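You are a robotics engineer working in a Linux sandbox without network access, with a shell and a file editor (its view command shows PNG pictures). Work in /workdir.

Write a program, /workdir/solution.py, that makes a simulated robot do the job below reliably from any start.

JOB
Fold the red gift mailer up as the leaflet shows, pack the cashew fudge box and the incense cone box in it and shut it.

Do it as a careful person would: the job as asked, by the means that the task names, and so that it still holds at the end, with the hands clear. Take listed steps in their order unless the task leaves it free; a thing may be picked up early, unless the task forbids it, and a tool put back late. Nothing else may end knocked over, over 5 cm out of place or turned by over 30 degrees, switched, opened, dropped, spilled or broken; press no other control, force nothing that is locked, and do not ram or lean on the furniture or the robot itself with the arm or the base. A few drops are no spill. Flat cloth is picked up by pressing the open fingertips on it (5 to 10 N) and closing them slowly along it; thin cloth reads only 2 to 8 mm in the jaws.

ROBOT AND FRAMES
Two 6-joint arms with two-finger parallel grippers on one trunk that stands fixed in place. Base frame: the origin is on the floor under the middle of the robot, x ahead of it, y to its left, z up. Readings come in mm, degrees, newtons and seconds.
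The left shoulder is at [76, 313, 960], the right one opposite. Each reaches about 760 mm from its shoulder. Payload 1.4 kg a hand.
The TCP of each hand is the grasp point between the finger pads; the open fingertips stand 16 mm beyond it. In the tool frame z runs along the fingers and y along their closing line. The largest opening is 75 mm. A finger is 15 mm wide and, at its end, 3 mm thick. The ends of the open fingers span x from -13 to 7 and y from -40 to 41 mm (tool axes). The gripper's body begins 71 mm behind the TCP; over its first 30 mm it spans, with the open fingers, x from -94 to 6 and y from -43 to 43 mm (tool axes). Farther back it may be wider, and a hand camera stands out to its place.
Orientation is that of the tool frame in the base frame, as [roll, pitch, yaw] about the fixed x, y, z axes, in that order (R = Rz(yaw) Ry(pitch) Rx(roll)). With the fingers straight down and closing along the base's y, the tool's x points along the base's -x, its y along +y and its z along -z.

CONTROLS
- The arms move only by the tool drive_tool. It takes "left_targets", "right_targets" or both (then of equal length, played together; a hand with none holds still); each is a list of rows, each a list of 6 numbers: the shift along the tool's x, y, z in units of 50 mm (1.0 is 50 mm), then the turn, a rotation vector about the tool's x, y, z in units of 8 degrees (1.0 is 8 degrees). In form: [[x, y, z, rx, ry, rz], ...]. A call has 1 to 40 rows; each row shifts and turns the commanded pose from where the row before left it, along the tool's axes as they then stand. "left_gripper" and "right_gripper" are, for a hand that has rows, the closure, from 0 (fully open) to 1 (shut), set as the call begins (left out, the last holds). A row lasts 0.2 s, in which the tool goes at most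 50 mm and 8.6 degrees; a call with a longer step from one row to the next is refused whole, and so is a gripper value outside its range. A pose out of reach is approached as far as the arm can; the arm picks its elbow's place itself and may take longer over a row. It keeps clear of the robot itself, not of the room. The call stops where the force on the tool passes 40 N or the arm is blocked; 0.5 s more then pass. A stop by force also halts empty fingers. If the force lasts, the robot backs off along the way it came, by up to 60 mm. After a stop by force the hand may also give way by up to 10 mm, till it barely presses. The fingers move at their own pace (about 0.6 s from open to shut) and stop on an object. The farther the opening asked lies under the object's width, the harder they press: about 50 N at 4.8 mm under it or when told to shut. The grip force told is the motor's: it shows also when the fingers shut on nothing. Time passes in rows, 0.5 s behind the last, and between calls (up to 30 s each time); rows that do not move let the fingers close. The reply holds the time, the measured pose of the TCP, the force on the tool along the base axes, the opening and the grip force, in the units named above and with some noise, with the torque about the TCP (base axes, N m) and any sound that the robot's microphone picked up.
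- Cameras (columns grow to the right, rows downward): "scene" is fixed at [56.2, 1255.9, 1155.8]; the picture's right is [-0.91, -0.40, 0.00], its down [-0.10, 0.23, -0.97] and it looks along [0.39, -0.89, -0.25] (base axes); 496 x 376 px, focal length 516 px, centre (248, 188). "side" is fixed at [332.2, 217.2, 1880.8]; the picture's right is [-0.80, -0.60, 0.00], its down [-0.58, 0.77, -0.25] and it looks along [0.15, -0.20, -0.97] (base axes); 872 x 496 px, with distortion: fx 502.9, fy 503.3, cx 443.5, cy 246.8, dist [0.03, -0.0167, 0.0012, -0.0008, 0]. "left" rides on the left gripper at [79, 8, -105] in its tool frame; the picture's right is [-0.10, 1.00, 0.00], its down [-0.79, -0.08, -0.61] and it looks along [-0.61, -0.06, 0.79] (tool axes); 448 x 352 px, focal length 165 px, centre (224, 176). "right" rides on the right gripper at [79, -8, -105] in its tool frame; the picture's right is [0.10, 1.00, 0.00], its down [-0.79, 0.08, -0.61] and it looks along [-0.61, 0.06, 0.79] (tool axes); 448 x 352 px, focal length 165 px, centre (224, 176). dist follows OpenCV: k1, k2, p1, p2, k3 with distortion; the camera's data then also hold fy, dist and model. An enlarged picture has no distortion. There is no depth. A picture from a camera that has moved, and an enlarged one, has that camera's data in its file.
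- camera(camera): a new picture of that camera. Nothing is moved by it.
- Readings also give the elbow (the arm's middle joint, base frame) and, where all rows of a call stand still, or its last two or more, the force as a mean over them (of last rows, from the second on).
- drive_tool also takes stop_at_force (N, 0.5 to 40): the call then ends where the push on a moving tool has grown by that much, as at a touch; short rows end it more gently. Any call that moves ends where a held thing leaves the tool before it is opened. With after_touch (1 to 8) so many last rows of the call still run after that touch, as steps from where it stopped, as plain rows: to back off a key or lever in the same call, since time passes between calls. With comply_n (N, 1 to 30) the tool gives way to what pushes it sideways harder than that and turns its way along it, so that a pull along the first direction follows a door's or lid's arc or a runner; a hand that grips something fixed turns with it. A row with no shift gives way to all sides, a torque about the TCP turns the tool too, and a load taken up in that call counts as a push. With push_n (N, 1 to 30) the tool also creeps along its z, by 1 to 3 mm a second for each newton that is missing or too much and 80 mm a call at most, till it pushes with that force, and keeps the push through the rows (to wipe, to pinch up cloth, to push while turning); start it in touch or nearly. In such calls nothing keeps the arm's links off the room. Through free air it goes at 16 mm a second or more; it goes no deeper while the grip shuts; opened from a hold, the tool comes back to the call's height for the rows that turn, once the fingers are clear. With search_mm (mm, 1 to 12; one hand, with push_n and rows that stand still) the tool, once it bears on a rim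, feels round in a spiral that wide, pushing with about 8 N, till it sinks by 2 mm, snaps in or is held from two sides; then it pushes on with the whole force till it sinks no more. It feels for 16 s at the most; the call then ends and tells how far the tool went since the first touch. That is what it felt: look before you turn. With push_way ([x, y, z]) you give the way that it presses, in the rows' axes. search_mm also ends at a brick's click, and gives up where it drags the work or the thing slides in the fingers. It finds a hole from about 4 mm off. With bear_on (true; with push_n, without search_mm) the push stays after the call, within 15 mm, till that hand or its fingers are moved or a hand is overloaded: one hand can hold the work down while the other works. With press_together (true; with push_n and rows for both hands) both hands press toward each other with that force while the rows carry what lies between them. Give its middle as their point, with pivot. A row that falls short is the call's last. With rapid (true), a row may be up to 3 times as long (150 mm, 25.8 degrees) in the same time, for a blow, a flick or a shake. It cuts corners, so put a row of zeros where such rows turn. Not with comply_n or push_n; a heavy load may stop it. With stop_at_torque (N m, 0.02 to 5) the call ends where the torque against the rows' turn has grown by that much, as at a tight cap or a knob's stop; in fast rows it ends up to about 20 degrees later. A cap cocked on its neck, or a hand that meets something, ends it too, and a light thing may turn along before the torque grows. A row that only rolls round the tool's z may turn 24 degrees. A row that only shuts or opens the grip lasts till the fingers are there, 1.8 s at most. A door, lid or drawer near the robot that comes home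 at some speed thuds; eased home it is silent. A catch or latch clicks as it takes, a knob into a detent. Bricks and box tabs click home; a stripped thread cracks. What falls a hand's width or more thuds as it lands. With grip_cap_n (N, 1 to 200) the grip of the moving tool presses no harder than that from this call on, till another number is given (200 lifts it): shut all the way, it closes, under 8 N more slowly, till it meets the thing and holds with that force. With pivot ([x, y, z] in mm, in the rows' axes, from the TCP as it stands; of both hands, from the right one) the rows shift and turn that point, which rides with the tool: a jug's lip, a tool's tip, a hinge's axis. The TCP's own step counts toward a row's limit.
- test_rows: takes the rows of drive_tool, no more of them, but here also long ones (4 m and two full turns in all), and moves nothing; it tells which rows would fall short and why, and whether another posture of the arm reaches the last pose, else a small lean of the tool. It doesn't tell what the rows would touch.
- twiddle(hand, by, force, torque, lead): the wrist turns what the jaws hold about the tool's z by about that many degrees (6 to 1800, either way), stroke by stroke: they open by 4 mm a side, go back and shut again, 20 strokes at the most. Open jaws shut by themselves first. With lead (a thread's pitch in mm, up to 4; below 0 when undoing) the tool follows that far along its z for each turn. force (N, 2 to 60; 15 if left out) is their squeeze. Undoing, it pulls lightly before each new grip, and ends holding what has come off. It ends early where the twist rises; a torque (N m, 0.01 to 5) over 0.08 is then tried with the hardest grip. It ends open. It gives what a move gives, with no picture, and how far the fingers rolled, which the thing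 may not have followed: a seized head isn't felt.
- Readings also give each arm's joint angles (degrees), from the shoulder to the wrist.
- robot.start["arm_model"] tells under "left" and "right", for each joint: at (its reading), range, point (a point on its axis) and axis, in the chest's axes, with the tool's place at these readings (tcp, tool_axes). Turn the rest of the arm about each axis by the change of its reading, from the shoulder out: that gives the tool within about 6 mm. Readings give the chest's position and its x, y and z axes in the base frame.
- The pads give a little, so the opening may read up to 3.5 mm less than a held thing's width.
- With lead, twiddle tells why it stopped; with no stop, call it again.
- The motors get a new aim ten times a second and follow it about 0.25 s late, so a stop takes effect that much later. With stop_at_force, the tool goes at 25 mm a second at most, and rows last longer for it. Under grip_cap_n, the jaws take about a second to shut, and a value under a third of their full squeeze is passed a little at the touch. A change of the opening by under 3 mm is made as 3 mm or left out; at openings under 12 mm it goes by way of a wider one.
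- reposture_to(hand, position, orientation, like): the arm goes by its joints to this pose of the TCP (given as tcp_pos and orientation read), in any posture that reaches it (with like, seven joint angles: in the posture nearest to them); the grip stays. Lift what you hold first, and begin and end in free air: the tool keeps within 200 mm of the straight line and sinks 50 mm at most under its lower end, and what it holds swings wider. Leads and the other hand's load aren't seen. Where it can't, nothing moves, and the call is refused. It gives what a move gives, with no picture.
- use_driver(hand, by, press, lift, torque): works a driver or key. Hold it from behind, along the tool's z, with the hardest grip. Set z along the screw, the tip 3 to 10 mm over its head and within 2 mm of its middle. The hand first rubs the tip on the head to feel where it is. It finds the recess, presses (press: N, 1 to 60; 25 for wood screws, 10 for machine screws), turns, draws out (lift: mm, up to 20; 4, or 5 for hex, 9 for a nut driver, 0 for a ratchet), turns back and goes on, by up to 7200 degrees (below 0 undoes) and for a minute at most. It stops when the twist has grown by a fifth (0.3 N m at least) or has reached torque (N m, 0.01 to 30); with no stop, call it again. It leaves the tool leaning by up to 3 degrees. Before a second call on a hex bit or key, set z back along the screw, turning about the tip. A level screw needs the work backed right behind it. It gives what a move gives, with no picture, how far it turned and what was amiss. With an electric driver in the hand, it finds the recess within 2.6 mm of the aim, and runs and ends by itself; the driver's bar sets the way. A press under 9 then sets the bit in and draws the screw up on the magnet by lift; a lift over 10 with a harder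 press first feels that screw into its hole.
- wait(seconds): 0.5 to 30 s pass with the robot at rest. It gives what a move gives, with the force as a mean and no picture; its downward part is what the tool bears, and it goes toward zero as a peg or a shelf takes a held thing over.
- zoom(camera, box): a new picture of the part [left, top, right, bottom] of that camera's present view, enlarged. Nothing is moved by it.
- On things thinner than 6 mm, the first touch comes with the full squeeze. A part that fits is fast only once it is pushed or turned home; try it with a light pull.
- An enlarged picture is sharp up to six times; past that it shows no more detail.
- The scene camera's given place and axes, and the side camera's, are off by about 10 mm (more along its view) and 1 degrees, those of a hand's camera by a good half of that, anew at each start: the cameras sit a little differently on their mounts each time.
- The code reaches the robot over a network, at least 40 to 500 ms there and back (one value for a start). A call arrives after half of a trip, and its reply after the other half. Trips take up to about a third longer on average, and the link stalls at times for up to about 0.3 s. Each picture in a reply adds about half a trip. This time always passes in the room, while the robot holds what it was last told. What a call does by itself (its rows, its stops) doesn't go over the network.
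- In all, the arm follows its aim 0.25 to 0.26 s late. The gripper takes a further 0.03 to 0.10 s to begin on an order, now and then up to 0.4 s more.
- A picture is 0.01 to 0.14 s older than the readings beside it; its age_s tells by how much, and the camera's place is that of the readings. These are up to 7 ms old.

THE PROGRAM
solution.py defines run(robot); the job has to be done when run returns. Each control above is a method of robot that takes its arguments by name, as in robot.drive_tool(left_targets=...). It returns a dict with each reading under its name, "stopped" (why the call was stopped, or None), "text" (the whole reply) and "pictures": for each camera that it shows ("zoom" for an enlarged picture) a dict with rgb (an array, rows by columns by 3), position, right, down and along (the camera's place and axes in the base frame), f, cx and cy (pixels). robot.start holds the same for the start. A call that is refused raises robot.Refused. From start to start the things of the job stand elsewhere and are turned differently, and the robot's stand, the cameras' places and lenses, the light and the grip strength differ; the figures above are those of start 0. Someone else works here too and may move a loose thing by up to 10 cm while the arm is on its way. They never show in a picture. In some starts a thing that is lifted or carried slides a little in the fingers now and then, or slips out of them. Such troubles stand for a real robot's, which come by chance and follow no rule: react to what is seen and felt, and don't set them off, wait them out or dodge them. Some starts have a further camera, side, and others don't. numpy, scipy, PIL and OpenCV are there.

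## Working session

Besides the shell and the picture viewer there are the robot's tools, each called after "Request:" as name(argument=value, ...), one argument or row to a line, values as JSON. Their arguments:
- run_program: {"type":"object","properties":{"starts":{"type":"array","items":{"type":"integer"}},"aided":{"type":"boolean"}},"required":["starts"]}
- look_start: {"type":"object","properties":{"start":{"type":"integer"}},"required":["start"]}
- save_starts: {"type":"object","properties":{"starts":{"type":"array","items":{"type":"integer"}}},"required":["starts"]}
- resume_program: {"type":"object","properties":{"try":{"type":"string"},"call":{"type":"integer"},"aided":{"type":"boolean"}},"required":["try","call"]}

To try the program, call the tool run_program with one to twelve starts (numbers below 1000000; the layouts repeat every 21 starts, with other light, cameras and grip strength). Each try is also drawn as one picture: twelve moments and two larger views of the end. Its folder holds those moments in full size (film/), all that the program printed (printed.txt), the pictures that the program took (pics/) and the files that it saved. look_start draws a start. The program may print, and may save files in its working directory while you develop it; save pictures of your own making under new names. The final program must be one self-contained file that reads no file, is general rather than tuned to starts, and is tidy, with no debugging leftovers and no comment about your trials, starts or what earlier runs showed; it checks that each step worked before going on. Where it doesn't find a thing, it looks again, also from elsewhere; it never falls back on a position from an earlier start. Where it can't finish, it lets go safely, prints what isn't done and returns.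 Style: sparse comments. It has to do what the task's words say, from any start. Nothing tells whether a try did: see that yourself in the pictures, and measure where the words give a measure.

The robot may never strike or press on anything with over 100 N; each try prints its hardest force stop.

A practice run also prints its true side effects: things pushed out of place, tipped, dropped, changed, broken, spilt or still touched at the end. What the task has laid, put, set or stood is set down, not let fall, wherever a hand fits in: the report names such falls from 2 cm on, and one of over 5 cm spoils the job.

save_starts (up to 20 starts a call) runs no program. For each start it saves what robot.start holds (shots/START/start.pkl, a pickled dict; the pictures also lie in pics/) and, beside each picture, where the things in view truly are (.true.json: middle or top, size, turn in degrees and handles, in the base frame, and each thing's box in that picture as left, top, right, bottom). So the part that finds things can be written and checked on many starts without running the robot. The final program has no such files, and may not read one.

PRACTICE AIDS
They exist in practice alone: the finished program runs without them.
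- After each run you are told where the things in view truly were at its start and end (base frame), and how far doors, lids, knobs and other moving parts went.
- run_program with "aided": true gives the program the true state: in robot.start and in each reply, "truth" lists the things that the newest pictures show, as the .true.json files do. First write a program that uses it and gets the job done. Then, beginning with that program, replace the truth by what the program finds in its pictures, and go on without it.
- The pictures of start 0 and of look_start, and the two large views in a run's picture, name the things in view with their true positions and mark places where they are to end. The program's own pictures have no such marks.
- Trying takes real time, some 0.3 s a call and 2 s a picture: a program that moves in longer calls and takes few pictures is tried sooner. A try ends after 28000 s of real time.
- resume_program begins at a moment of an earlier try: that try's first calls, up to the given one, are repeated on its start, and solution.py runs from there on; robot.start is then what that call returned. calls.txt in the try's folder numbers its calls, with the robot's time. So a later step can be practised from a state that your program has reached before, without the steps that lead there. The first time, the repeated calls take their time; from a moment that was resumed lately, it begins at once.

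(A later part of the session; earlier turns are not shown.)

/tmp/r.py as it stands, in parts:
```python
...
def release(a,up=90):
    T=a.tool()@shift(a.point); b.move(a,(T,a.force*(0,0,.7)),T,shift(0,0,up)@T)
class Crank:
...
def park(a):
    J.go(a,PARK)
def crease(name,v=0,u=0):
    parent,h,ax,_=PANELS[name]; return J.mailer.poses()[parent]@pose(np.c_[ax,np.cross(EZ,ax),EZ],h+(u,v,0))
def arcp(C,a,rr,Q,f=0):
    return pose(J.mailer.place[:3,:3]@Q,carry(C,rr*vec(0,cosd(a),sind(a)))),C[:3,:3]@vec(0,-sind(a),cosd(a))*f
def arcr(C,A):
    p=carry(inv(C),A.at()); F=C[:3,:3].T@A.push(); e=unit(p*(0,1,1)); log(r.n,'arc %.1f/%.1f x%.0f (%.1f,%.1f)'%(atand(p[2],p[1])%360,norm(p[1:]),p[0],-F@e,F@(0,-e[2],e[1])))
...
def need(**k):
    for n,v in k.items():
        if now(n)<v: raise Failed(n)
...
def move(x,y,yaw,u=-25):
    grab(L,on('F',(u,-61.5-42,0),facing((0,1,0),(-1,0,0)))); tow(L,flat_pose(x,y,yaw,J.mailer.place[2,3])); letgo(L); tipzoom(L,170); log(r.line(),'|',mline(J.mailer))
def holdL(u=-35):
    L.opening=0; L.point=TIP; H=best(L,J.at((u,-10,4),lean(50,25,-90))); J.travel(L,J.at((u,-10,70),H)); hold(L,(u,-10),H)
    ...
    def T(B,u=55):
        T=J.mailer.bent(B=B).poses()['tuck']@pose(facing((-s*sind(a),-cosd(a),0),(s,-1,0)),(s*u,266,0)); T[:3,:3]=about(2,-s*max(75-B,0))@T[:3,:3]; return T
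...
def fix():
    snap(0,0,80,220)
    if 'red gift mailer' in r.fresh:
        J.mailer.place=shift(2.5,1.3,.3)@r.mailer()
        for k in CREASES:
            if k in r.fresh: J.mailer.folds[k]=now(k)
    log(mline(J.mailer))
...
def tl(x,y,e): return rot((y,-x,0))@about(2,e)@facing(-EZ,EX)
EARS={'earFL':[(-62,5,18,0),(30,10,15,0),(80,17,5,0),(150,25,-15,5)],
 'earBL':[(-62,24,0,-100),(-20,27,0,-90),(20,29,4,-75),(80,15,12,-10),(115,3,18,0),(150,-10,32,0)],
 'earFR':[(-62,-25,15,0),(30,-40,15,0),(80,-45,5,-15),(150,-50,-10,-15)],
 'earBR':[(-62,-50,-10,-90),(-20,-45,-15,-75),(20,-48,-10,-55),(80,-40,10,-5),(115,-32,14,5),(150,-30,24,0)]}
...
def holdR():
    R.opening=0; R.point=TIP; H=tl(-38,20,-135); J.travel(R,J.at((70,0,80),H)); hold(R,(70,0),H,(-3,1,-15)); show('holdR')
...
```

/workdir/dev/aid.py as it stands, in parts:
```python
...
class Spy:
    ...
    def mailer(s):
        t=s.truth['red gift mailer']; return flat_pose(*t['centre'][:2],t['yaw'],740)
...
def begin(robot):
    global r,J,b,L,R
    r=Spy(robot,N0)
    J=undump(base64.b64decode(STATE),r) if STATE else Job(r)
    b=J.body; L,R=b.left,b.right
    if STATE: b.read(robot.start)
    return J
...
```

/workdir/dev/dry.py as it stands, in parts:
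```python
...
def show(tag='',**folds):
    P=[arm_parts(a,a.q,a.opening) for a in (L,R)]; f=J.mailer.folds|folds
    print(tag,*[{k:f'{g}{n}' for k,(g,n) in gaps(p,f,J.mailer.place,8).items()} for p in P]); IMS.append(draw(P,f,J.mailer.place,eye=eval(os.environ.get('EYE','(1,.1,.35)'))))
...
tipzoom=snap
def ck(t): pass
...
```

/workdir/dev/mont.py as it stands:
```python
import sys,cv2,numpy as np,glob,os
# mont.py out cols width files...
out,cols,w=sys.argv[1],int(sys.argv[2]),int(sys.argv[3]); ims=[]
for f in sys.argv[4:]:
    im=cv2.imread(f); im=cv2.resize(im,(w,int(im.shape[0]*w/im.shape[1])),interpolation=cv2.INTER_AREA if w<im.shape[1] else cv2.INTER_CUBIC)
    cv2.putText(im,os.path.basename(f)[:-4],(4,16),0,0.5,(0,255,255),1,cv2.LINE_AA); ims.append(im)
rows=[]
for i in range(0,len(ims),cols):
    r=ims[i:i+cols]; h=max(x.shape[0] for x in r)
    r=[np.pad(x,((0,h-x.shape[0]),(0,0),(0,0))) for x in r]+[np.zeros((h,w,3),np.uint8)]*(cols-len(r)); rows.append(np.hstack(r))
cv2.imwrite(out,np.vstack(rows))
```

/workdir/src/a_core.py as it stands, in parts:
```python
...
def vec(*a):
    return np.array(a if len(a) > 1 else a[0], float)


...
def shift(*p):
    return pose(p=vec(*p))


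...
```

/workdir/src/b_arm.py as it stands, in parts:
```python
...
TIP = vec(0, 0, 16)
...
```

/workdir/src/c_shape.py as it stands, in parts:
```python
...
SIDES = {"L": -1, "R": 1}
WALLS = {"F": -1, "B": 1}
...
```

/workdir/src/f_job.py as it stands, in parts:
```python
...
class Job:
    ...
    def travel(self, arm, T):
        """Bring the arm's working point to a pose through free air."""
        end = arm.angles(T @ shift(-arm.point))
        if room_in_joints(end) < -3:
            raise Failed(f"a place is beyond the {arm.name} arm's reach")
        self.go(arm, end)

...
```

```bash
cd /workdir && cat src/c_space.py src/d_sight.py src/e_gauge.py src/f_job.py
```

```text
# -------------------------------------------------------------- free space

def panel_dots(outline, cell=5):
    (x0, y0, _), (x1, y1, _) = outline.min(0), outline.max(0)
    inside = [(x, y, 0) for x in np.arange(x0, x1, cell) for y in np.arange(y0, y1, cell)
              if cv2.pointPolygonTest(np.float32(outline[:, :2]), (x, y), False) > 0]
    rim = [np.linspace(a, b, int(norm(b - a) / cell) + 2)[1:] for a, b in zip(outline, np.roll(outline, -1, 0))]
    return np.concatenate([inside] + rim)


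PANEL_DOTS = {name: panel_dots(panel[3]) for name, panel in PANELS.items()}
BEAM = vec([(-80, -405, 700), (157, 405, 895)])


def hand_balls(opening):
    """Balls (x, y, z, radius) that cover a hand, in the tool's frame."""
    fingers = [(13, -8, 3, 3.5), (4, -17, 4.5, 5), (-7, -26, 6, 6), (-19, -41, 10, 7.5), (-33, -64, 16, 10),
               (-51, -96, 22, 13)]
    balls = [(x, s * (opening + thick) / 2, z, r) for z, back, thick, r in fingers for s in (-1, 1)
             for x in np.linspace(back + r, 8 - r, int((7 - back) / r / 1.5) + 1)]
    balls += [(x, y, -71, 14) for x in np.linspace(-83, -5, 5) for y in (-31, 0, 31)]
    balls += [(x, 0, -117, 13) for x in (0, 18, 36, 54)] + [(-44, 0, z, 33) for z in (-110, -140, -170)]
    return vec(balls + [(85, 0, -115, 27), (-80, 0, -93, 17)])


def arm_balls(arm, q, opening=None):
    """Centres and radii of balls that cover an arm, for one posture or many."""
    T, P, X = arm.chain(q + arm.slack(q, 0, arm.error))
    P, X = np.moveaxis(P, -2, 0), np.moveaxis(X, -2, 0)
    hand = hand_balls(arm.opening if opening is None else opening)
    swivel = arm.side * X[4]
    rods = [(P[4] + 45 * swivel, P[4] + 72 * swivel, 38, 2), (P[4] + 45 * swivel, P[3], 28, 3),
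            (P[3] - 14 * X[3], P[3] + 14 * X[3], 39, 2), (P[2], (P[1] + P[2]) / 2, 45, 4),
            (P[3], P[2] + 60 * np.cross(unit(P[3] - P[2]), X[2]), 34, 8)]
    links = np.concatenate([np.linspace(a, b, n, axis=-2) for a, b, _, n in rods], -2)
    centres = np.concatenate([hand[:, :3] @ np.swapaxes(T[..., :3, :3], -1, -2) + T[..., None, :3, 3], links], -2)
    return carry(arm.footing(arm.error), centres), np.r_[hand[:, 3], [r for _, _, r, n in rods for _ in range(n)]]


class Space:
    """How far an arm stays from the trunk, the table, given dots and the other arm in given postures."""

    CELL = 8
    FAR = 675

    def __init__(self, arm, table, dots, other=None, postures=()):
        self.arm, self.table = arm, table
        self.corner = vec(-40, -640, table - 16)
        cells = np.float32(self.corner) + self.CELL * np.moveaxis(np.indices((100, 180, 70), np.float32), 0, -1)
        free = np.ones(cells.shape[:3], bool)
        free[self.index(np.r_[dots, [self.corner]], free)] = False
        for q in postures:
            for centre, radius in zip(*arm_balls(other, q)):
                near = tuple(slice(max(i - 7, 0), i + 8) for i in self.index(centre, free))
                free[near] &= norm(cells[near] - centre) > radius + 14
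        self.field = distance_transform_edt(free, self.CELL)

    def index(self, P, grid):
        cell = np.clip(np.rint((P - self.corner) / self.CELL), 0, vec(grid.shape) - 1)
        return tuple(np.moveaxis(cell.astype(int), -1, 0))

    def distance(self, P):
        trunk = norm(P - np.clip(P, *BEAM)) - 8
        return np.minimum(self.field[self.index(P, self.field)], np.minimum(trunk, self.FAR - P[..., 0]))

    def clearance(self, q):
        P, radius = arm_balls(self.arm, q)
        return (np.minimum(self.distance(P), P[..., 2] - self.table - 22) - radius).min(-1)

    def lack(self, T, mailer):
        """By how much the arm lacks room with its working point at the poses T; the fingertips may touch."""
        arm = self.arm
        q = arm.angles(T @ shift(-arm.point))
        P, radius = arm_balls(arm, q)
        card = cKDTree(mailer).query(P, distance_upper_bound=62)[0] - CARD / 2
        near = np.interp(radius, (3.5, 5, 6, 10, 14), (-9, -2, 1.5, 8, 14)) - np.minimum(card, P[..., 2] - self.table)
        cramped = (vec(10, 10, 22, 12, 10, 10) - np.minimum(q - LOWEST, HIGHEST - q)).max(-1)
        return np.maximum((np.maximum(near, 20 - self.distance(P)) + radius).max(-1), cramped)

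    def stroke(self, poses, states, freedom):
        """Turn the hand away from the wished poses as little as gives it room; tells what room still lacks."""
        rng = np.random.default_rng(0)
        turns = unit(rng.normal(size=(300, 3))) * np.linspace(0, 1, 300)[:, None] ** 0.45 * freedom
        choices = vec(poses)[:, None] @ pose(rot(turns))
        lacks = vec([self.lack(T, dots) for T, dots in zip(choices, states)])
        apart = (norm(turns[:, None] - turns) / 6) ** 2
        total, before = np.zeros(len(turns)), []
        for lack in lacks:
            before.append((total + apart).argmin(1))
            total = (total + apart).min(1) + np.maximum(lack, 0) ** 2 + (norm(turns) / 10) ** 2
        picks = [total.argmin()]
        for links in before[:0:-1]:
            picks.insert(0, links[picks[0]])
        return choices[range(len(picks)), picks], lacks[range(len(picks)), picks].max()

    def route(self, start, end, margin=24):
        """A short way through the joints' space, as a list of stops."""
        rng = np.random.default_rng(0)
        size = vec(8, 7, 6, 4, 3, 1.5)
        ends = self.clearance(vec(start, end)) - 4
        best, via = np.inf, np.linspace(start, end, 4)[1:3]
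        for spread in (0, 50, 120, 200, 120, 60, 200, 100, 40, 25):
            jump = rng.normal(size=(80, 1, 6)) + 0.6 * rng.normal(size=(80, 2, 6))
            vias = np.clip(via + spread * jump[:80 if spread else 1] / size, LOWEST + 2, HIGHEST - 2)
            stops = np.concatenate([0 * vias[:, :1] + start, vias, 0 * vias[:, :1] + end], 1)
            q = np.linspace(stops[:, :-1], stops[:, 1:], 15, axis=2).reshape(len(stops), -1, 6)
            need = np.minimum(ends[0] + 0.1 * norm((q - start) * size), ends[1] + 0.1 * norm((q - end) * size))
            lack = np.maximum(np.minimum(need, margin) - self.clearance(q), 0)
            cost = norm(np.diff(stops, axis=1) * size).sum(1) + 60 * lack.max(1) + 10 * lack.sum(1)
            k = cost.argmin()
            if cost[k] < best:
                best, via, worst = cost[k], vias[k], lack[k].max()
            if worst == 0 and spread < 100:
                break
        if worst > 0.7 * margin:
            raise Failed(f"no free way for the {self.arm.name} arm")
        return [*via, end]


# ------------------------------------------------------------------- sight

class Mailer:
    def __init__(self, place, folds=None):
        self.place = place
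        self.folds = dict.fromkeys(CREASES, 0.0) | (folds or {})

    def bent(self, **folds):
        return Mailer(self.place, self.folds | folds)

    def poses(self):
        return panel_poses(self.folds, self.place)

    def dots(self, names=PANELS):
        poses = self.poses()
        return np.concatenate([carry(poses[name], PANEL_DOTS[name]) for name in names])


def rim_points():
    """Points along the panels' edges: the panel's number, the place and the edge's direction."""
    rows = []
    for i, (name, (_, _, _, outline)) in enumerate(PANELS.items()):
        for a, b in zip(outline, np.roll(outline, -1, 0)):
            n = max(1, int(norm(b - a) / 5))
            for p in a + np.outer(np.arange(n) + 0.5, b - a) / n:
                if abs(p[0]) < 234 or not 18 < abs(p[1]) < 46:
                    rows.append((i, p, unit(b - a)))
    return [np.array(column) for column in zip(*rows)]


RIM_PANEL, RIM, RIM_WAY = rim_points()


def on_panels(poses, panel, points, w=1):
    T = np.array([poses[name] for name in PANELS])[panel]
    return (T[:, :3, :3] @ points[..., None])[..., 0] + w * T[:, :3, 3]


def redness(rgb):
    r, g, b = np.moveaxis(rgb, -1, 0)
    return (r - 1.6 * g + 0.6 * np.minimum(b, g)) / (r + g + b + 30)


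def sample(image, xy, outside=0):
    xy = np.float32(np.clip(xy, -9, 9999))
    return cv2.remap(image, xy.reshape(-1, xy.shape[-2], 2), None, cv2.INTER_LINEAR,
                     borderValue=outside).reshape(xy.shape[:-1] + image.shape[2:])


class View:
    def __init__(self, picture):
        self.rgb = np.float32(picture["rgb"])
        self.f = picture["f"]
        self.centre = vec(picture["cx"], picture["cy"]) - 0.5
        self.T = pose(facing(picture["along"], picture["right"]), picture["position"])
        self.hidden = np.zeros(self.rgb.shape[:2], np.uint8)

    def project(self, P, T=None):
        d = carry(inv(self.T if T is None else T), P)
        return d[..., :2] / np.maximum(d[..., 2:], 1e-3) * self.f + self.centre

    def rays(self, xy):
        xy = (vec(xy) - self.centre) / self.f
        return np.concatenate([xy, np.ones_like(xy[..., :1])], -1) @ self.T[:3, :3].T

    def paint(self, image, corners, convex=False):
        """Fill a polygon or a convex body, cut off just ahead of the camera."""
        d = carry(inv(self.T), corners)
        ahead = d[:, 2] > 8
        if not ahead.all():
            pairs = np.argwhere(np.outer(ahead, ~ahead)) if convex else [(i - 1, i) for i in range(len(d))]
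            kept = []
            for i, j in pairs:
                if ahead[i]:
                    kept.append(d[i])
                if ahead[i] != ahead[j]:
                    kept.append(d[i] + (d[j] - d[i]) * (8 - d[i, 2]) / (d[j, 2] - d[i, 2]))
            d = vec(kept)
        if len(d):
            xy = np.int32(8 * (d[:, :2] / d[:, 2:] * self.f + self.centre))
            cv2.fillPoly(image, [cv2.convexHull(xy) if convex else xy], 255, shift=3)

    def hide(self, parts, margin):
        self.hidden[:] = 0
        for part in parts:
            self.paint(self.hidden, part, convex=True)
        self.hidden = cv2.dilate(self.hidden, np.ones((2 * margin + 1,) * 2, np.uint8))

    def sees(self, xy):
        return sample(self.hidden, xy, 255) == 0

    def rim(self, poses):
        """The outer one of the two edges of each cut, with its pixel and outward direction."""
        faces = [RIM + (0, 0, z) for z in (CARD / 2, -CARD / 2)]
        P = [on_panels(poses, RIM_PANEL, p) for p in faces]
        x = [self.project(p) for p in P]
        along = unit(self.project(P[0] + on_panels(poses, RIM_PANEL, RIM_WAY, 0)) - x[0])
        n = along[:, ::-1] * (1, -1)
        out = self.project(P[0] + on_panels(poses, RIM_PANEL, np.cross(RIM_WAY, EZ), 0)) - x[0]
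        n *= np.sign((out * n).sum(1))[:, None]
        upper = (((x[0] - x[1]) * n).sum(1) > 0)[:, None]
        return np.where(upper, *faces), np.where(upper, *x), n

    def match_outline(self, poses, reach):
        """Pair points of the mailer's silhouette with the nearest end of the red."""
        shape = np.zeros_like(self.hidden)
        for name, panel in PANELS.items():
            self.paint(shape, carry(poses[name], panel[3]))
        local, x, n = self.rim(poses)
        probes = x[:, None] + vec(2, 4, 6)[:, None] * n[:, None]
        chosen = np.flatnonzero(self.sees(x) & (sample(shape, probes) < 128).all(1))
        if not len(chosen):
            return RIM_PANEL[chosen], local[chosen], x[chosen], n[chosen], 0
        x, n = x[chosen], n[chosen]
        s = np.arange(-reach - 3, reach + 3.01, 0.5)
        line = x[:, None] + s[:, None] * n[:, None]
        rgb, seen = sample(self.rgb, line), self.sees(line)
        red, green, level = redness(rgb), rgb[..., 1], rgb @ (1, -1.6, 0.6)
        drop = np.maximum(level[:, :-2] - level[:, 2:], 0)
        score = drop[:, 5:-5] * ((red[:, 2:-10] > 0.17) & (red[:, 10:-2] < 0.12) & seen[:, :-12] & seen[:, 12:]
                                 & (green[:, 12:] > 1.1 * green[:, :-12]))
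        k = (score * (1 - 0.5 * (s[6:-6] / reach) ** 2)).argmax(1)
        rows = np.arange(len(k))
        weight = drop[rows[:, None], k[:, None] + np.arange(2, 9)] ** 2 + 1e-9
        found = x + (s[k + 6] + 0.5 * weight @ np.arange(-3, 4) / weight.sum(1))[:, None] * n
        ok = score[rows, k] > 3
        return RIM_PANEL[chosen][ok], local[chosen][ok], found[ok], n[ok], len(chosen)


def robust_step(miss, x, spread, scale):
    """One Gauss-Newton step with outliers weighed down and x held to zero within spread."""
    e = miss(x)
    J = np.stack([(miss(x + d) - e) / 0.01 for d in 0.01 * np.eye(len(x))], -1)
    step = np.zeros(len(x))
    for wide in (8, 4, 2, 1, 1, 1):
        w = 1 / ((wide * scale) ** 2 + (e + J @ step) ** 2)
        H = J.T @ (J * w[:, None]) + np.diag(spread ** -2.0)
        step = -np.linalg.solve(H, J.T @ (w * e) + x / spread ** 2)
    return x + step, H, e + J @ step


def locate_camera(view, mailer, reaches=(24, 18, 12, 8, 5, 3, 3)):
    """Correct a view's pose by the mailer; tells how well that pins it, or None."""
    poses, guess, x = mailer.poses(), view.T, np.zeros(6)
    for reach in reaches:
        panel, local, found, n, sought = view.match_outline(poses, reach)
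        if len(panel) < 40:
            break
        P = on_panels(poses, panel, local)
        x, H, e = robust_step(lambda d: ((view.project(P, guess @ nudge(d)) - found) * n).sum(1),
                              x, vec(20, 20, 20, 5, 5, 5), reach / 8)
        view.T = guess @ nudge(x)
    else:
        if (np.abs(e) < 1).sum() > max(60, 0.6 * sought):
            return H
    view.T = guess


def table_grid(z, cell):
    x, y = np.meshgrid(np.arange(0, 1000, cell), np.arange(-700, 900, cell))
    return np.stack([x, y, z + 0 * x], -1)


def spot_blank(view, z, cell=8):
    """The flat blank's rough place in one view, and how well it fits."""
    grid = table_grid(z, cell)
    xy = view.project(grid)
    red = np.float32(view.sees(xy) * np.where(redness(sample(view.rgb, xy)) > 0.16, 1, -1))
    half, best = 350 // cell, (0, None)
    for yaw in range(0, 360, 5):
        shape = np.zeros((2 * half + 1,) * 2, np.float32)
        for panel in PANELS.values():
            cv2.fillPoly(shape, [np.int32(8 * ((panel[3] @ about(2, yaw).T)[:, :2] / cell + half))], 1, shift=3)
        pattern = 2 * shape - cv2.dilate(shape, cv2.getStructuringElement(cv2.MORPH_ELLIPSE, (11, 11)))
        score = cv2.filter2D(red, -1, pattern / np.abs(pattern).sum(), borderType=cv2.BORDER_CONSTANT)
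        at = np.unravel_index(score.argmax(), score.shape)
        if score[at] > best[0]:
            best = score[at], flat_pose(*grid[at][:2], yaw, z)
    return best


APEX = vec([(6.5, -38.2, 16), (6.5, 38.2, 16)])


def find_fingertips(views, mount):
    """Pixels of the open fingers' ends, which stay dark whatever passes behind them."""
    bright = np.quantile([view.rgb @ (1, 0, -0.8) for view in views], 0.6, axis=0).astype(np.float32)
    view, tips = views[0], []
    for apex in APEX:
        x = view.project(apex, mount)
        ahead = unit(x - view.project(apex + (0, apex[1] / 12, -20), mount))
        a, b = np.meshgrid(np.arange(-28, 28, 0.25), np.arange(-34, 20, 0.25))
        xy = x + a[..., None] * ahead[::-1] * (1, -1) + b[..., None] * ahead
        patch = sample(bright, xy)
        dark = np.uint8(patch < (np.quantile(patch, 0.04) + np.quantile(patch, 0.55)) / 2)
        labels = cv2.connectedComponents(dark)[1]
        finger = labels == 1 + np.bincount(labels[0], minlength=2)[1:].argmax()
        if not finger.any() or finger[-1].any():
            return None
        end = b[finger].max()
        tips.append(xy[finger & (b > end - 2)].mean(0) + 0.75 * ahead)
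    return vec(tips)


def fit_mailer(views, guess, doubts, reaches=(24, 18, 12, 8, 5, 3, 3)):
    """The mailer's place and folds that best explain the views, and the share of its edges found."""
    names = list(doubts)
    spread = np.r_[30, 30, 15, [doubts[name] for name in names], [0.3] * 2 * len(views)]

    def state(x):
        return Mailer(guess.place @ flat_pose(*x[:3]),
                      guess.folds | {name: guess.folds[name] + d for name, d in zip(names, x[3:])})

    def miss(x):
        poses, out = state(x).poses(), []
        for view, slip, (panel, local, found, n, _) in zip(views, x[3 + len(names):].reshape(-1, 2), matches):
            out.append((((view.project(on_panels(poses, panel, local)) - found) * 165 / view.f + slip) * n).sum(1))
        return np.concatenate(out)

    x = np.zeros(len(spread))
    for reach in reaches:
        matches = [view.match_outline(state(x).poses(), reach) for view in views]
        x, _, e = robust_step(miss, x, spread, reach / 8)
    return state(x), (np.abs(e) < 1).sum() / max(100, sum(match[-1] for match in matches))


# ------------------------------------------------------------- calibration

PARK = vec(0, -25, 110, 72, 90, 0)


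def take_view(body, arm, margin=4):
    view = View(body.robot.camera(camera=arm.name)["pictures"][arm.name])
    view.T = arm.eye()
    other = body.other(arm)
    view.hide([carry(arm.tool(), part) for part in hand_parts(arm.width)[:-2]]
              + arm_parts(arm, arm.q, arm.width)[-6:] + arm_parts(other, other.q, other.width), margin)
    return view


def viewpoints(arm, mailer, lens, count):
    """Postures, as unlike as may be, from which the hand's camera sees the blank."""
    table = mailer.place[2, 3]
    hull = np.r_[block((-96, 7), (-60, 60), (-82, 16)), block([102], (-20, 20), (-133, -96))]

    def safe(q):
        T = arm.chain(q)[0]
        P = hull @ np.swapaxes(T[..., :3, :3], -1, -2) + T[..., None, :3, 3]
        x, y, z = np.moveaxis(P, -1, 0)
        return ((z > table + 70) & (x < 590) & (arm.side * y > -120) & ((x > 190) | (z > arm.root[2] + 40))).all(-1)

    q = np.random.default_rng(1).uniform((-45, 0, 32, 0, 40, -105), (70, 85, 140, 80, 140, 105), (20000, 6))
    q = q[safe(q) & (arm.chain(q)[0][:, 2, 3] < table + 190)]
    rim = carry(mailer.place, RIM[::12])
    eyes = arm.chain(q)[0] @ arm.mount
    worth = vec([lens.sees(lens.project(rim, T)).mean() - norm(rim - T[:3, 3]).mean() / 1500 for T in eyes])
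    q = q[np.argsort(-worth)[:len(q) // 3]]
    tour = [arm.goal]
    for _ in range(count):
        novelty = norm((q[:, None] - tour) / (30, 30, 40, 25, 25, 70)).min(1)
        tour += [next((stop for stop in q[np.argsort(-novelty)] if safe(np.linspace(tour[-1], stop, 12)[1:]).all()),
                      tour[-1])]
    return tour[1:]


class Gauge:
    """Learns the true geometry of the arms from what their cameras see of the blank."""

    def __init__(self, body):
        self.body = body
        self.places = []
        self.sights = {arm: [] for arm in body.arms.values()}
        self.tips = {}

    def note(self, arm, view, mailer):
        H = locate_camera(view, mailer)
        if H is not None:
            doubt = 6 * np.linalg.inv(H) + np.diag(vec(.5, .5, .5, .15, .15, .15) ** 2)
            self.sights[arm].append((arm.q, arm.way[0], len(self.places) - 1, inv(mailer.place) @ view.T,
                                     np.linalg.cholesky(np.linalg.inv(doubt)).T))
        return H is not None

    def misfit(self, arm, error, places):
        out = [(error - ERROR_MEAN) / ERROR_SPREAD]
        if self.sights[arm]:
            q, way, which, seen, weight = (np.array(column) for column in zip(*self.sights[arm]))
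            D = inv(places[which] @ seen) @ arm.model(q, way, error) @ arm.mount @ nudge(error[24:])
            out.append((weight @ np.c_[D[:, :3, 3], rotvec(D[:, :3, :3])][..., None]).ravel())
        if arm in self.tips:
            lens, pixels = self.tips[arm]
            out.append((lens.project(APEX, arm.mount @ nudge(error[24:])) - pixels).ravel() / 0.25)
        return np.concatenate(out)

    def solve(self):
        """Fit both arms and the places where the blank has lain; gives its present place."""
        arms, n = list(self.sights), len(ERROR_MEAN)

        def places(x):
            return np.array([flat_pose(*p) for p in x[2 * n:].reshape(-1, 4)])

        def misfit(x):
            return np.concatenate([self.misfit(arm, x[i * n:i * n + n], places(x)) for i, arm in enumerate(arms)])

        x = np.concatenate([arm.error for arm in arms] + [(*T[:2, 3], yaw_of(T), T[2, 3]) for T in self.places])
        x = least_squares(misfit, x, loss="soft_l1", f_scale=3, x_scale="jac", max_nfev=10, ftol=1e-3).x
        for i, arm in enumerate(arms):
            arm.error = x[i * n:i * n + n]
        self.places = list(places(x))
        return self.places[-1]

    def tour(self, arm, mailer, lens, count):
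        views = []
        for q in viewpoints(arm, mailer, lens, count):
            self.body.swing({arm: [q]}, rest=1)
            views.append(take_view(self.body, arm, 12))
            if self.note(arm, views[-1], mailer) and len(self.sights[arm]) in (2, 4):
                mailer.place = self.solve()
        self.solve()
        tips = find_fingertips(views, arm.mount @ nudge(arm.error[24:]))
        if tips is not None:
            self.tips[arm] = lens, tips
        self.body.swing({arm: [np.r_[arm.goal[0], PARK[1:]], PARK]})
        mailer.place = self.solve()

    def calibrate(self):
        body = self.body
        arms = sorted(body.arms.values(), key=lambda arm: arm.side * arm.at()[1])
        for arm in arms:
            body.reposture(arm, PARK)
        lenses = {arm: take_view(body, arm, 12) for arm in arms}
        score, place = max((spot_blank(view, 740) for view in lenses.values()), key=lambda found: found[0])
        mailer = Mailer(place)
        self.places.append(place)
        for arm in body.arms.values():
            self.note(arm, lenses[arm], mailer)
        mailer.place = self.solve()
        for arm in body.arms.values():
            self.tour(arm, mailer, lenses[arm], 10)
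        return mailer


# ----------------------------------------------------------------- the job

def lean(toward, tilt, edge):
    """Tool axes: fingers down, their ends tilted toward one bearing and their straight edge facing another."""
    return rot(tilt * vec(sind(toward), -cosd(toward), 0)) @ facing(-EZ, (cosd(edge), sind(edge), 0))


class Job:
    def __init__(self, robot):
        self.body = Body(robot)
        self.mailer = None

    def at(self, p, R, force=None):
        """A pose, and the force to push with, given in the mailer's frame."""
        T = self.mailer.place @ pose(R, p)
        return T if force is None else (T, self.mailer.place[:3, :3] @ vec(force))

    def look(self, arms=None, **doubts):
        views = [take_view(self.body, arm) for arm in arms or self.body.arms.values()]
        self.mailer, share = fit_mailer(views, self.mailer, doubts)

    def travel(self, arm, T):
        """Bring the arm's working point to a pose through free air."""
        end = arm.angles(T @ shift(-arm.point))
        if room_in_joints(end) < -3:
            raise Failed(f"a place is beyond the {arm.name} arm's reach")
        self.go(arm, end)

    def space(self, arm, dots=np.zeros((0, 3)), postures=None):
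        other = self.body.other(arm)
        return Space(arm, self.mailer.place[2, 3], dots, other, [other.goal] if postures is None else postures)

    def go(self, arm, q):
        self.body.swing({arm: self.space(arm, self.mailer.dots()).route(arm.goal, q)}, rest=1)
```

```bash
cd /workdir && cat dev/aid.py dev/mk.py dev/dry.py dev/hooks.py dev/opt.py dev/last.sh; ls runs | tail -5; ls dev
```

```text
import pickle, time
np.set_printoptions(precision=1, suppress=True, linewidth=220)
SH={'front wall':'F','back wall':'B','lid':'lid','tuck flap':'tuck','left lid wing':'wingL','right lid wing':'wingR','left front ear':'earFL','right front ear':'earFR','left back ear':'earBL','right back ear':'earBR','left outer wall':'outerL','right outer wall':'outerR','left wall top':'topL','right wall top':'topR','left inner wall':'innerL','right inner wall':'innerR'}
class Spy:
    def __init__(s,robot,n=0): s.r=robot; s.start=robot.start; s.Refused=robot.Refused; s.n=n; s.truth={}; s.fresh=set(); s.note(robot.start); s.t0=time.time()
    def note(s,r):
        s.fresh=set()
        for t in r.get('truth') or []:
            k=SH.get(t['name'][16:],t['name']); s.truth[k]=t; s.fresh.add(k)
    def __getattr__(s,name):
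        def f(**k):
            r=getattr(s.r,name)(**k); s.n+=1; s.note(r)
            if name in('drive_tool','reposture_to','wait'):
                odd=[l for l in r['text'].split('\n') if not l.startswith(('clock','left_','right_','chest','left joints','right joints'))]
                if odd: log('  !!',s.n,odd)
            return r
        return f
    def mailer(s):
        t=s.truth['red gift mailer']; return flat_pose(*t['centre'][:2],t['yaw'],740)
    def line(s,keys=None):
        if 'red gift mailer' not in s.truth: return ''
        t=s.truth['red gift mailer']
        return f"M{[int(x) for x in t['centre']]} {t['yaw']:.0f} t{t['tilt']} "+' '.join(f"{k}={s.truth[k]['now']:.0f}"+('' if k in s.fresh else '?') for k in SH.values() if k in s.truth and (k in keys if keys else abs(s.truth[k]['now'])>=1))
_LOG=open('log.txt','w')
def log(*a): print(*a,file=_LOG,flush=True)
def zoom_at(robot,c,name,P,half):
    d=vec(P)-c['position']; z=d@c['along']
    x=c['cx']+c['f']*(d@c['right'])/z; y=c['cy']+c['f']*(d@c['down'])/z; H,W=c['rgb'].shape[:2]
    b=min(half*c['f']/z,H/2); a=b*W/H
    x=np.clip(x,a,W-a); y=np.clip(y,b,H-b)
    return robot.zoom(camera=name,box=[int(x-a),int(y-b),int(x+a),int(y+b)])
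import io, base64, zlib
class _Pk(pickle.Pickler):
    def persistent_id(s,o):
        if isinstance(o,Spy): return '@robot'
        if isinstance(o,type) and o.__module__==Failed.__module__ and globals().get(o.__name__) is o: return o.__name__
class _Un(pickle.Unpickler):
    def persistent_load(s,n): return s.robot if n=='@robot' else globals()[n]
def dump(o,name):
    f=io.BytesIO(); _Pk(f).dump(o); open(name,'wb').write(zlib.compress(f.getvalue(),1))
def undump(data,robot=None):
    u=_Un(io.BytesIO(zlib.decompress(data))); u.robot=robot; return u.load()
def ck(tag):
    dump(J,f'ck_{tag}_{r.n}.bin'); log('== ck',tag,r.n,f'{time.time()-r.t0:.0f}s')
def begin(robot):
    global r,J,b,L,R
    r=Spy(robot,N0)
    J=undump(base64.b64decode(STATE),r) if STATE else Job(r)
    b=J.body; L,R=b.left,b.right
    if STATE: b.read(robot.start)
    return J
def sh(a,tag=''):
    M=J.mailer.place
    log(r.n,tag,a.name[0],carry(inv(M),carry(a.tool(a.goal),a.point)),carry(inv(M),a.at()),'F',M[:3,:3].T@a.push(),'w',a.width)
def snap(u=0,v=0,h=40,half=170,cam='scene'):
    zoom_at(r,CAMS[cam],cam,carry(J.mailer.place,(u,v,h)),half); log(r.n,'snap',' '.join(f"{k}={r.truth[k]['now']:.0f}" for k in SH.values() if k in r.fresh and abs(r.truth[k]["now"])>=.5))
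def mline(m):
    return f"{m.place[:3,3]} {yaw_of(m.place):.1f} "+' '.join(f'{k}={v:.0f}' for k,v in m.folds.items() if abs(v)>=1.5)
def show(*a,**k): pass
def dbg(*a): pass
# mk.py runfile [RUN TAG] : build a dev solution.py (optionally resuming a checkpoint)
import sys,glob,base64,re,json,os
os.chdir('/workdir')
s=''.join(open(f).read() for f in sorted(glob.glob('src/*.py')))+'\n'+open('dev/aid.py').read()+open('dev/hooks.py').read()
if len(sys.argv)>2:
    f=sorted(glob.glob(f'runs/{sys.argv[2]}*/ck_{sys.argv[3]}_*.bin'))[-1]; n=int(f[:-4].split('_')[-1]); d=os.path.dirname(f); st=d.split('start')[1]
    s+=f"N0={n}\nSTATE='{base64.b64encode(open(f,'rb').read()).decode()}'\n"; print('resume',d[5:],n)
else: s+="N0=0\nSTATE=None\n"
open('solution.py','w').write(s+open(sys.argv[1]).read())
# dry run of a resumed dev solution.py: ideal robot, no physics; prints joint room and gaps for each drive
import os,sys,pickle,traceback
os.chdir('/tmp'); SRC=open('/workdir/solution.py').read(); exec(compile(SRC,'solution','exec')); _sh=sheet if 'sheet' in dir() else None
exec(open('/workdir/dev/geo.py').read())
class Fake:
    class Refused(Exception): pass
    start=pickle.load(open('/workdir/shots/0/start.pkl','rb'))
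    def __getattr__(s,n): return lambda **k:dict(s.start,text='clock',stopped=None)
Body.read=lambda s,reply:None
IMS=[]; V='-v' in sys.argv
def where():
    return '<'.join(f'{f.name}:{f.lineno}' for f in traceback.extract_stack()[::-1] if f.filename=='solution' and f.name not in('move','swing','track'))
def drive(s,plans,rest=0,**o):
    n=max(len(p) for p in plans.values()); g=(999,); t=(999,); room=(999,)
    for i in range(n):
        for a,p in plans.items():
            if p: a.q,a.force=p[min(i,len(p)-1)]; a.goal=a.sent=a.q; m=np.minimum(a.q-LOWEST,HIGHEST-a.q); room=min(room,(round(m.min()),a.name[0]+str(m.argmin()+1)))
        if i%2==0 or i==n-1:
            P=[arm_parts(a,a.q,a.opening) for a in s.arms.values()]; g=min(g,apart(*P),*[apart(p[:-1],[block((-75,156),(-400,400),(830,895))])[:2]+('BEAM',) for p in P])
            t=min([t]+[(round(p[:,2].min()-J.mailer.place[2,3]),k) for Q in P for k,p in zip(PN,Q) if k not in('f0','f1')])
    for a in plans:
        a.width=max(a.opening,2.5); lag=a.command(a.q,a.force)-a.q; D=inv(a.chain(a.q)[0])@a.chain(a.q+lag)[0]
        if abs(lag).max()>14: print(where(),'LAG',a.name,lag.round(),round(norm(D[:3,3])),round(norm(rotvec(D[:3,:3]))))
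    if n and (V or room[0]<3 or g[0]<20 or t[0]<12): print(where(),'room',*room,'| arms',*g,'| table',*t)
Body.drive=drive
_tr=Body.track
def track(s,*a,**k):
    global room_in_joints
    f=room_in_joints; room_in_joints=lambda q:np.zeros(1)
    try: return _tr(s,*a,**k)
    finally: room_in_joints=f
Body.track=track
Job.look=lambda s,*a,**k:None
def show(tag='',**folds):
    P=[arm_parts(a,a.q,a.opening) for a in (L,R)]; f=J.mailer.folds|folds
    print(tag,*[{k:f'{g}{n}' for k,(g,n) in gaps(p,f,J.mailer.place,8).items()} for p in P]); IMS.append(draw(P,f,J.mailer.place,eye=eval(os.environ.get('EYE','(1,.1,.35)'))))
def snap(*a,**k): pass
tipzoom=snap
def ck(t): pass
def dbg(n,l,W):
    Q=J.mailer.place[:3,:3].T@vec(W)[:,:3,:3]; print(n,"lack %.1f"%l,*["(%.0f,%.0f,%.0f)"%(atand(q[1,2],q[0,2]),np.degrees(np.arccos(-q[2,2])),atand(q[1,0],q[0,0])) for q in Q])
def now(k): return J.mailer.folds[k]
def see(*a): pass
def need(**k): J.mailer.folds|={n:v+10 for n,v in k.items()}
try: run(Fake()); print('dry ok')
except Exception: traceback.print_exc()
if IMS: sheet(IMS)
_begin=begin
def begin(robot):
    global CAMS
    _begin(robot)
    if not STATE: J.cams={k:dict(p,rgb=np.zeros(p['rgb'].shape[:2],bool)) for k,p in robot.start['pictures'].items()}
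    CAMS=J.cams
    return J
_fit=fit_mailer
def fit_mailer(views,mailer,*a,**k):
    out=_fit(views,mailer,*a,**k)
    dump(dict(views=[(np.uint8(v.rgb),v.f,v.centre,v.T,v.hidden) for v in views],guess=mailer,args=a,out=out,truth=r.truth,fresh=r.fresh),f'fit_{r.n:03d}.bin')
    log(r.n,'fit',mline(out[0]),'q=%.2f'%out[1]); return out
def go(**k):
    b.swing({b.arms[h]:[b.arms[h].angles(T@shift(-b.arms[h].point))] for h,T in k.items()},1)
def tipzoom(a,half=36):
    v=View(CAMS[a.name]); v.T=a.eye(); x,y=v.project(a.at())
    r.zoom(camera=a.name,box=[int(x-half),int(y-half*.786),int(x+half),int(y+half*.786)]); log(r.n,'tip',' '.join(f"{k}={r.truth[k]['now']:.1f}" for k in SH.values() if k in r.fresh and abs(r.truth[k]["now"])>=.5))
# offline tuning of poses: opt(fn, name=(lo,hi),...) ; fn(**p) -> (place, [ (folds, [(arm,point,Q,opening,force[,toolpoint])...]) ...])
import glob
exec(''.join(open(f).read() for f in sorted(glob.glob('/workdir/src/*.py')))); exec(open('/workdir/dev/geo.py').read())
L,R=arms(); _T={}
def tree(f):
    k=tuple(sorted(f.items()))
    if k not in _T: _T[k]=cKDTree(Mailer(np.eye(4),f).dots())
    return _T[k]
TRAYS=np.array([(x,y,762) for x in range(270,560,10) for y in range(-200,40,10) if y<25-(x-316)*.16])
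_tray=cKDTree(TRAYS)
def margins(place,scenes):
    out={}; I=inv(place)
    for i,(f,hs) in enumerate(scenes):
        B=[]
        for a,p,Q,o,F,*pt in hs:
            pt=vec(pt[0]) if pt else TIP; q=a.angles(place@pose(Q,p)@shift(-pt)); n=f'{i}{a.name[0]}'
            lag=a.lever(q,pt)@(place[:3,:3]@vec(F))/STIFFNESS
            m=np.minimum(q-LOWEST-(0,0,10,0,0,0),HIGHEST-q); m=np.minimum(m,np.minimum(q+lag-LOWEST,HIGHEST-q-lag)+4); out[n+'J%d'%(m.argmin()+1)]=m.min()-7; out[n+'lag']=2*(15-abs(lag).max())
            P,r=arm_balls(a,q,o); B.append((P,r)); need=np.interp(r,(3.5,5,6,10,14),(-30,-14,-6,2,8))
            c=tree(f).query(carry(I,P))[0]-1.5-r-need; out[n+'card%g'%r[c.argmin()]]=c.min()
            out[n+'table']=(P[:,2]-740-r-need).min(); out[n+'beam']=(norm(P-np.clip(P,*BEAM))-r).min()-18; out[n+'tray']=(_tray.query(P)[0]-r).min()-6
        if len(B)>1: out[f'{i}gap']=(norm(B[0][0][:,None]-B[1][0])-B[0][1][:,None]-B[1][1]).min()-30
    return out
def opt(fn,it=14,n=50,seed=0,**rg):
    ks=list(rg); lo,hi=vec([rg[k] if np.ndim(rg[k]) else (rg[k],)*2 for k in ks]).T; rng=np.random.default_rng(seed)
    def sc(x):
        m=vec(list(margins(*fn(**dict(zip(ks,x)))).values())); return m.min()-3*np.log(np.exp(-(m-m.min())/3).sum())
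    X=rng.uniform(lo,hi,(3*n,len(ks))); S=vec([sc(x) for x in X])
    for i in range(it):
        o=np.argsort(-S)[:n//3]; X,S=X[o],S[o]; Y=np.clip(X[rng.integers(0,5,n)]+.8*(X[rng.integers(0,len(X),n)]-X[rng.integers(0,len(X),n)])+rng.normal(size=(n,len(ks)))*(hi-lo)*.02,lo,hi)
        X=np.r_[X,Y]; S=np.r_[S,[sc(y) for y in Y]]
    x=X[S.argmax()].round(); m=margins(*fn(**dict(zip(ks,x)))); print(' '.join(f'{k}={v:.0f}' for k,v in zip(ks,x)),'|',' '.join(f'{k}:{m[k]:.0f}' for k in sorted(m,key=m.get)[:6]),flush=True)
def M(x,y,yaw): return flat_pose(x,y,yaw,740)
def scan(place,a,p,f,o=0,F=(0,0,0),pt=TIP,others=(),edges=range(-180,180,15),tmax=55,slackc=(-30,-3,-1,4,8)):
    """margin over (tilt_u, tilt_v, edge) grid"""
    G=vec([(x,y,e) for x in range(-tmax,tmax+1,5) for y in range(-tmax,tmax+1,5) if np.hypot(x,y)<=tmax for e in edges])
    Q=rot(np.c_[G[:,1],-G[:,0],0*G[:,0]])@about(2,G[:,2])@facing(-EZ,EX)
    q=a.angles(place@pose(Q,p)@shift(-vec(pt))); m=np.minimum(q-LOWEST-(0,0,10,0,0,0),HIGHEST-q).min(-1)-7; k=m>-15; G,q,m=G[k],q[k],m[k]
    P,r=arm_balls(a,q,o); need=np.interp(r,(3.5,5,6,10,14),slackc)
    ms=[m,(tree(f).query(carry(inv(place),P),distance_upper_bound=75)[0]-1.5-r-need).min(-1),(P[...,2]-740-r-need).min(-1),(norm(P-np.clip(P,*BEAM))-r).min(-1)-18]
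    for O,ro in others: ms.append(np.min([(norm(P-c)-r-x).min(-1) for c,x in zip(O,ro)],0)-30)
    return G,np.min(ms,0)
def tl(x,y,e): return rot((y,-x,0))@about(2,e)@facing(-EZ,EX)
def chain_best(scans,w=.004,cap=3):
    tot=0*scans[0][1]; back=[]; G0=None
    for G,m in scans:
        k=np.argsort(-m)[:700]; G,m=G[k],m[k]; c=np.maximum(cap-m,0)**2+.001*(G[:,0]**2+G[:,1]**2)
        if G0 is None: tot=c; back.append((G,m,None))
        else: D=tot[None]+w*(wrap(G[:,None]-G0[None])**2).sum(-1); back.append((G,m,D.argmin(1))); tot=D.min(1)+c
        G0=G
    i=tot.argmin(); out=[]
    for G,m,bk in back[::-1]:
        out.append('(%d,%d,%d):%.0f'%(*G[i],m[i])); i=bk[i] if bk is not None else 0
    return ' '.join(out[::-1])
#!/bin/bash
# last.sh [N cols width] : log + montage of the last N pictures of the newest run (RUN=... to choose)
d=$(ls -d /workdir/runs/${RUN}* | tail -1); echo $d; [ -z "$Q" ] && cat $d/log.txt; rm -f /tmp/m.png
p=$(ls $d/pics/*.png 2>/dev/null | grep -v /000_ | grep "${G:-.}" | tail -${1:-6})
[ -n "$p" ] && python3 /workdir/dev/mont.py /tmp/m.png ${2:-3} ${3:-448} $p
true
053_start28
054_start28
055_start28
056_start28
057_start28
aid.py
aid0.py
base0.py
dry.py
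geo.py
hooks.py
kin0.py
last.sh
lib.py
mk.py
model0.py
mont.py
opt.py
poses.pkl
x0.py
x1.py
y1.py
```

```bash
cd /workdir; G=zoom dev/last.sh 12 4 360
```

```text
/workdir/runs/057_start28
123 31.7/48.7(1,3.9) f4.0 44.0/48.6(2,3.4) f4.3 51.9/46.1(3,5.1) f5.8 79.7/44.4(-2,4.3) f6.1 103.0/51.7(-1,3.6) f5.7 120.0/51.2(-0,4.1) f5.5 134.6/50.3(0,5.7) f5.6
124 141.0/48.3(4,13.3)
125 tip F=141.2 B=92.8 lid=0.7 earFL=-12.1 earFR=-12.1 earBL=-35.0 earBR=-34.9
== ck F140 125 34s
129 144.4/47.7(3,10.9) 155.5/63.9(5,10.3) 158.5/65.2(2,16.4) 160.0/65.4(2,18.3)
130 tip F=149.3 B=92.1 lid=0.7 tuck=1.4 earFL=-28.7 earFR=-28.7 earBL=-34.9
134 snap F=87 B=91 lid=1 tuck=1 earFL=-12 earFR=-12 earBL=-35
[435.5 207.3 740.3] -11.0 F=87 B=91 earFL=-12 earBL=-35 earFR=-12 earBR=-35
== ck F 134 57s
138 grab 2.6
142 tip F=85.9 B=88.3 lid=0.6 tuck=1.4 earFL=-11.8 earFR=-11.8 earBL=-34.9
M[376, 286, 742] -84 t0 F=86 B=88 tuck=1 earFL=-12 earFR=-12 earBL=-35 earBR=-35? | [380.  290.  740.3] -84.0 F=87 B=91 earFL=-12 earBL=-35 earFR=-12 earBR=-35
143 snap F=86 B=88 lid=1 tuck=1 earFL=-12 earFR=-12 earBL=-35
[378.5 287.3 740.3] -84.0 F=86 B=88 earFL=-12 earBL=-35 earFR=-12 earBR=-35
== ck P2 143 88s
149 tip F=85.9 B=88.0 earFL=5.5 earFR=-11.8 earBR=-34.9
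150 arc 103.2/45.2 x-3 (0.2,0.9)
151 tip F=83.8 B=87.7 earFL=129.0 earFR=-11.8 earBL=-34.9 earBR=-34.9
152 arc 156.0/46.6 x-1 (0.8,0.8)
153 tip F=80.9 B=87.7 earFL=172.0 earFR=-11.8 earBL=-34.9 earBR=-34.9
156 tip F=79.7 B=87.7 earFL=89.2 earFR=-11.8 earBR=-34.9
159 tip F=79.7 B=92.0 earFL=89.2 earFR=-11.8 earBL=33.1 earBR=-34.9
160 arc 109.1/52.6 x4 (1.1,0.9)
161 tip F=79.7 B=90.1 earFL=115.3 earFR=-11.8 earBL=32.7 earBR=-34.9
162 arc 151.5/52.8 x4 (3.2,6.7)
163 tip F=79.8 B=90.1 lid=0.6 earFL=92.1 earFR=-11.8 earBL=32.7 earBR=-34.9
166 tip F=79.8 B=86.9 earFL=89.2 earFR=-11.8 earBL=25.3 earBR=-34.9
== ck earsL 166 157s
```

View /tmp/m.png

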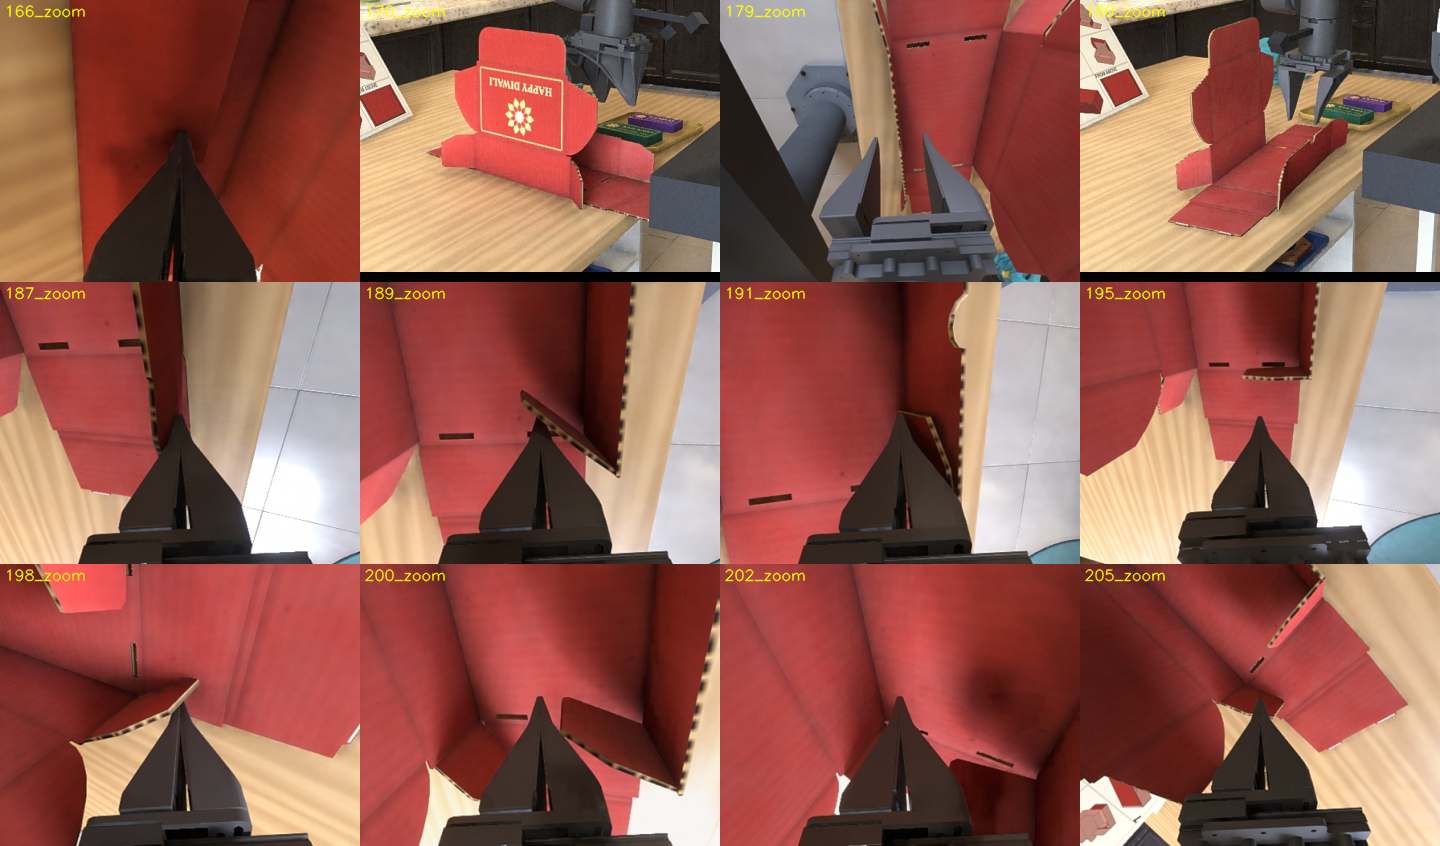

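```bash
cd /workdir && cat >> dev/y1.py <<'EOF'
def ear3(A,name,top=150,rr=35):
    s=SIDES[name[-1]]; w=WALLS[name[-2]]; C=crease(name,w*(61.5+14)); A.opening=0; A.point=TIP; a0=min(J.mailer.folds[name],0); K=vec(EARS[name])
    W=lambda a,rr=rr,f=1:arcp(C,a,rr,tl(*[np.interp(a,K[:,0],k) for k in K.T[1:]]),f*np.interp(a,(a0,60,160),(0,1,1.3)))
    J.travel(A,shift(0,0,25)@W(a0-30,46)[0]); show(name); b.move(A,*[W(a,x) for a,x in zip(np.linspace(a0-28,20,4),np.linspace(44,rr,4))],step=10); show('0',**{name:32}); arcr(C,A); tipzoom(A,120)
    b.move(A,*[W(a) for a in np.linspace(40,100,4)],step=8); arcr(C,A); tipzoom(A,120)
    b.move(A,*[W(a) for a in np.linspace(115,top,3)],step=6); arcr(C,A); tipzoom(A,120); show('top',**{name:top+15})
    b.move(A,*[W(a,rr,0) for a in np.linspace(top-15,45,5)],shift(0,0,70)@W(45,55)[0],step=12); J.mailer.folds[name]=88; tipzoom(A,150)
EOF
cat dev/y1.py > /tmp/r.py; cat >> /tmp/r.py <<'EOF'
def run(robot):
    begin(robot); holdR(); ear3(L,'earBL',148); need(earBL=70); ear3(L,'earFL',143); release(R); fix(); ck('earsL')
    park(R); holdL(-60); ear3(R,'earBR',148); ear3(R,'earFR',143); release(L); fix(); ck('ears')
EOF
python3 dev/mk.py /tmp/r.py 057 P2; python3 dev/dry.py
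```

```text
resume 057_start28 143
go:931<travel:924<holdR:1233<run:1242 room 16 r4 | arms 4 plate cam | table 88 plate
hold:1022<holdR:1233<run:1242 room 19 r6 | arms 3 plate cam | table 12 plate
holdR {} {'table': '1f0', 'base': '-1f0', 'outerR': '6f0'}
earBL {'earBL': '6f0'} {'table': '1f0', 'base': '-1f0', 'outerR': '6f0'}
0 {'earBL': '-1f0', 'wingL': '-3plate'} {'table': '1f0', 'base': '-1f0', 'outerR': '6f0'}
top {'earBL': '2f0'} {'table': '1f0', 'base': '-1f0', 'outerR': '6f0'}
earFL {} {'table': '1f0', 'base': '-1f0', 'outerR': '6f0'}
0 {'earFL': '1f0'} {'table': '1f0', 'base': '-1f0', 'outerR': '6f0'}
top {'earFL': '3f0'} {'table': '1f0', 'base': '-1f0', 'outerR': '6f0'}
best lack 4.0 (118,29,-88)Traceback (most recent call last):
  File "/workdir/dev/dry.py", line 45, in <module>
    try: run(Fake()); print('dry ok')
         ~~~^^^^^^^^
  File "solution", line 1243, in run
  File "solution", line 1237, in ear3
  File "solution", line 923, in travel
Failed: a place is beyond the right arm's reach
```

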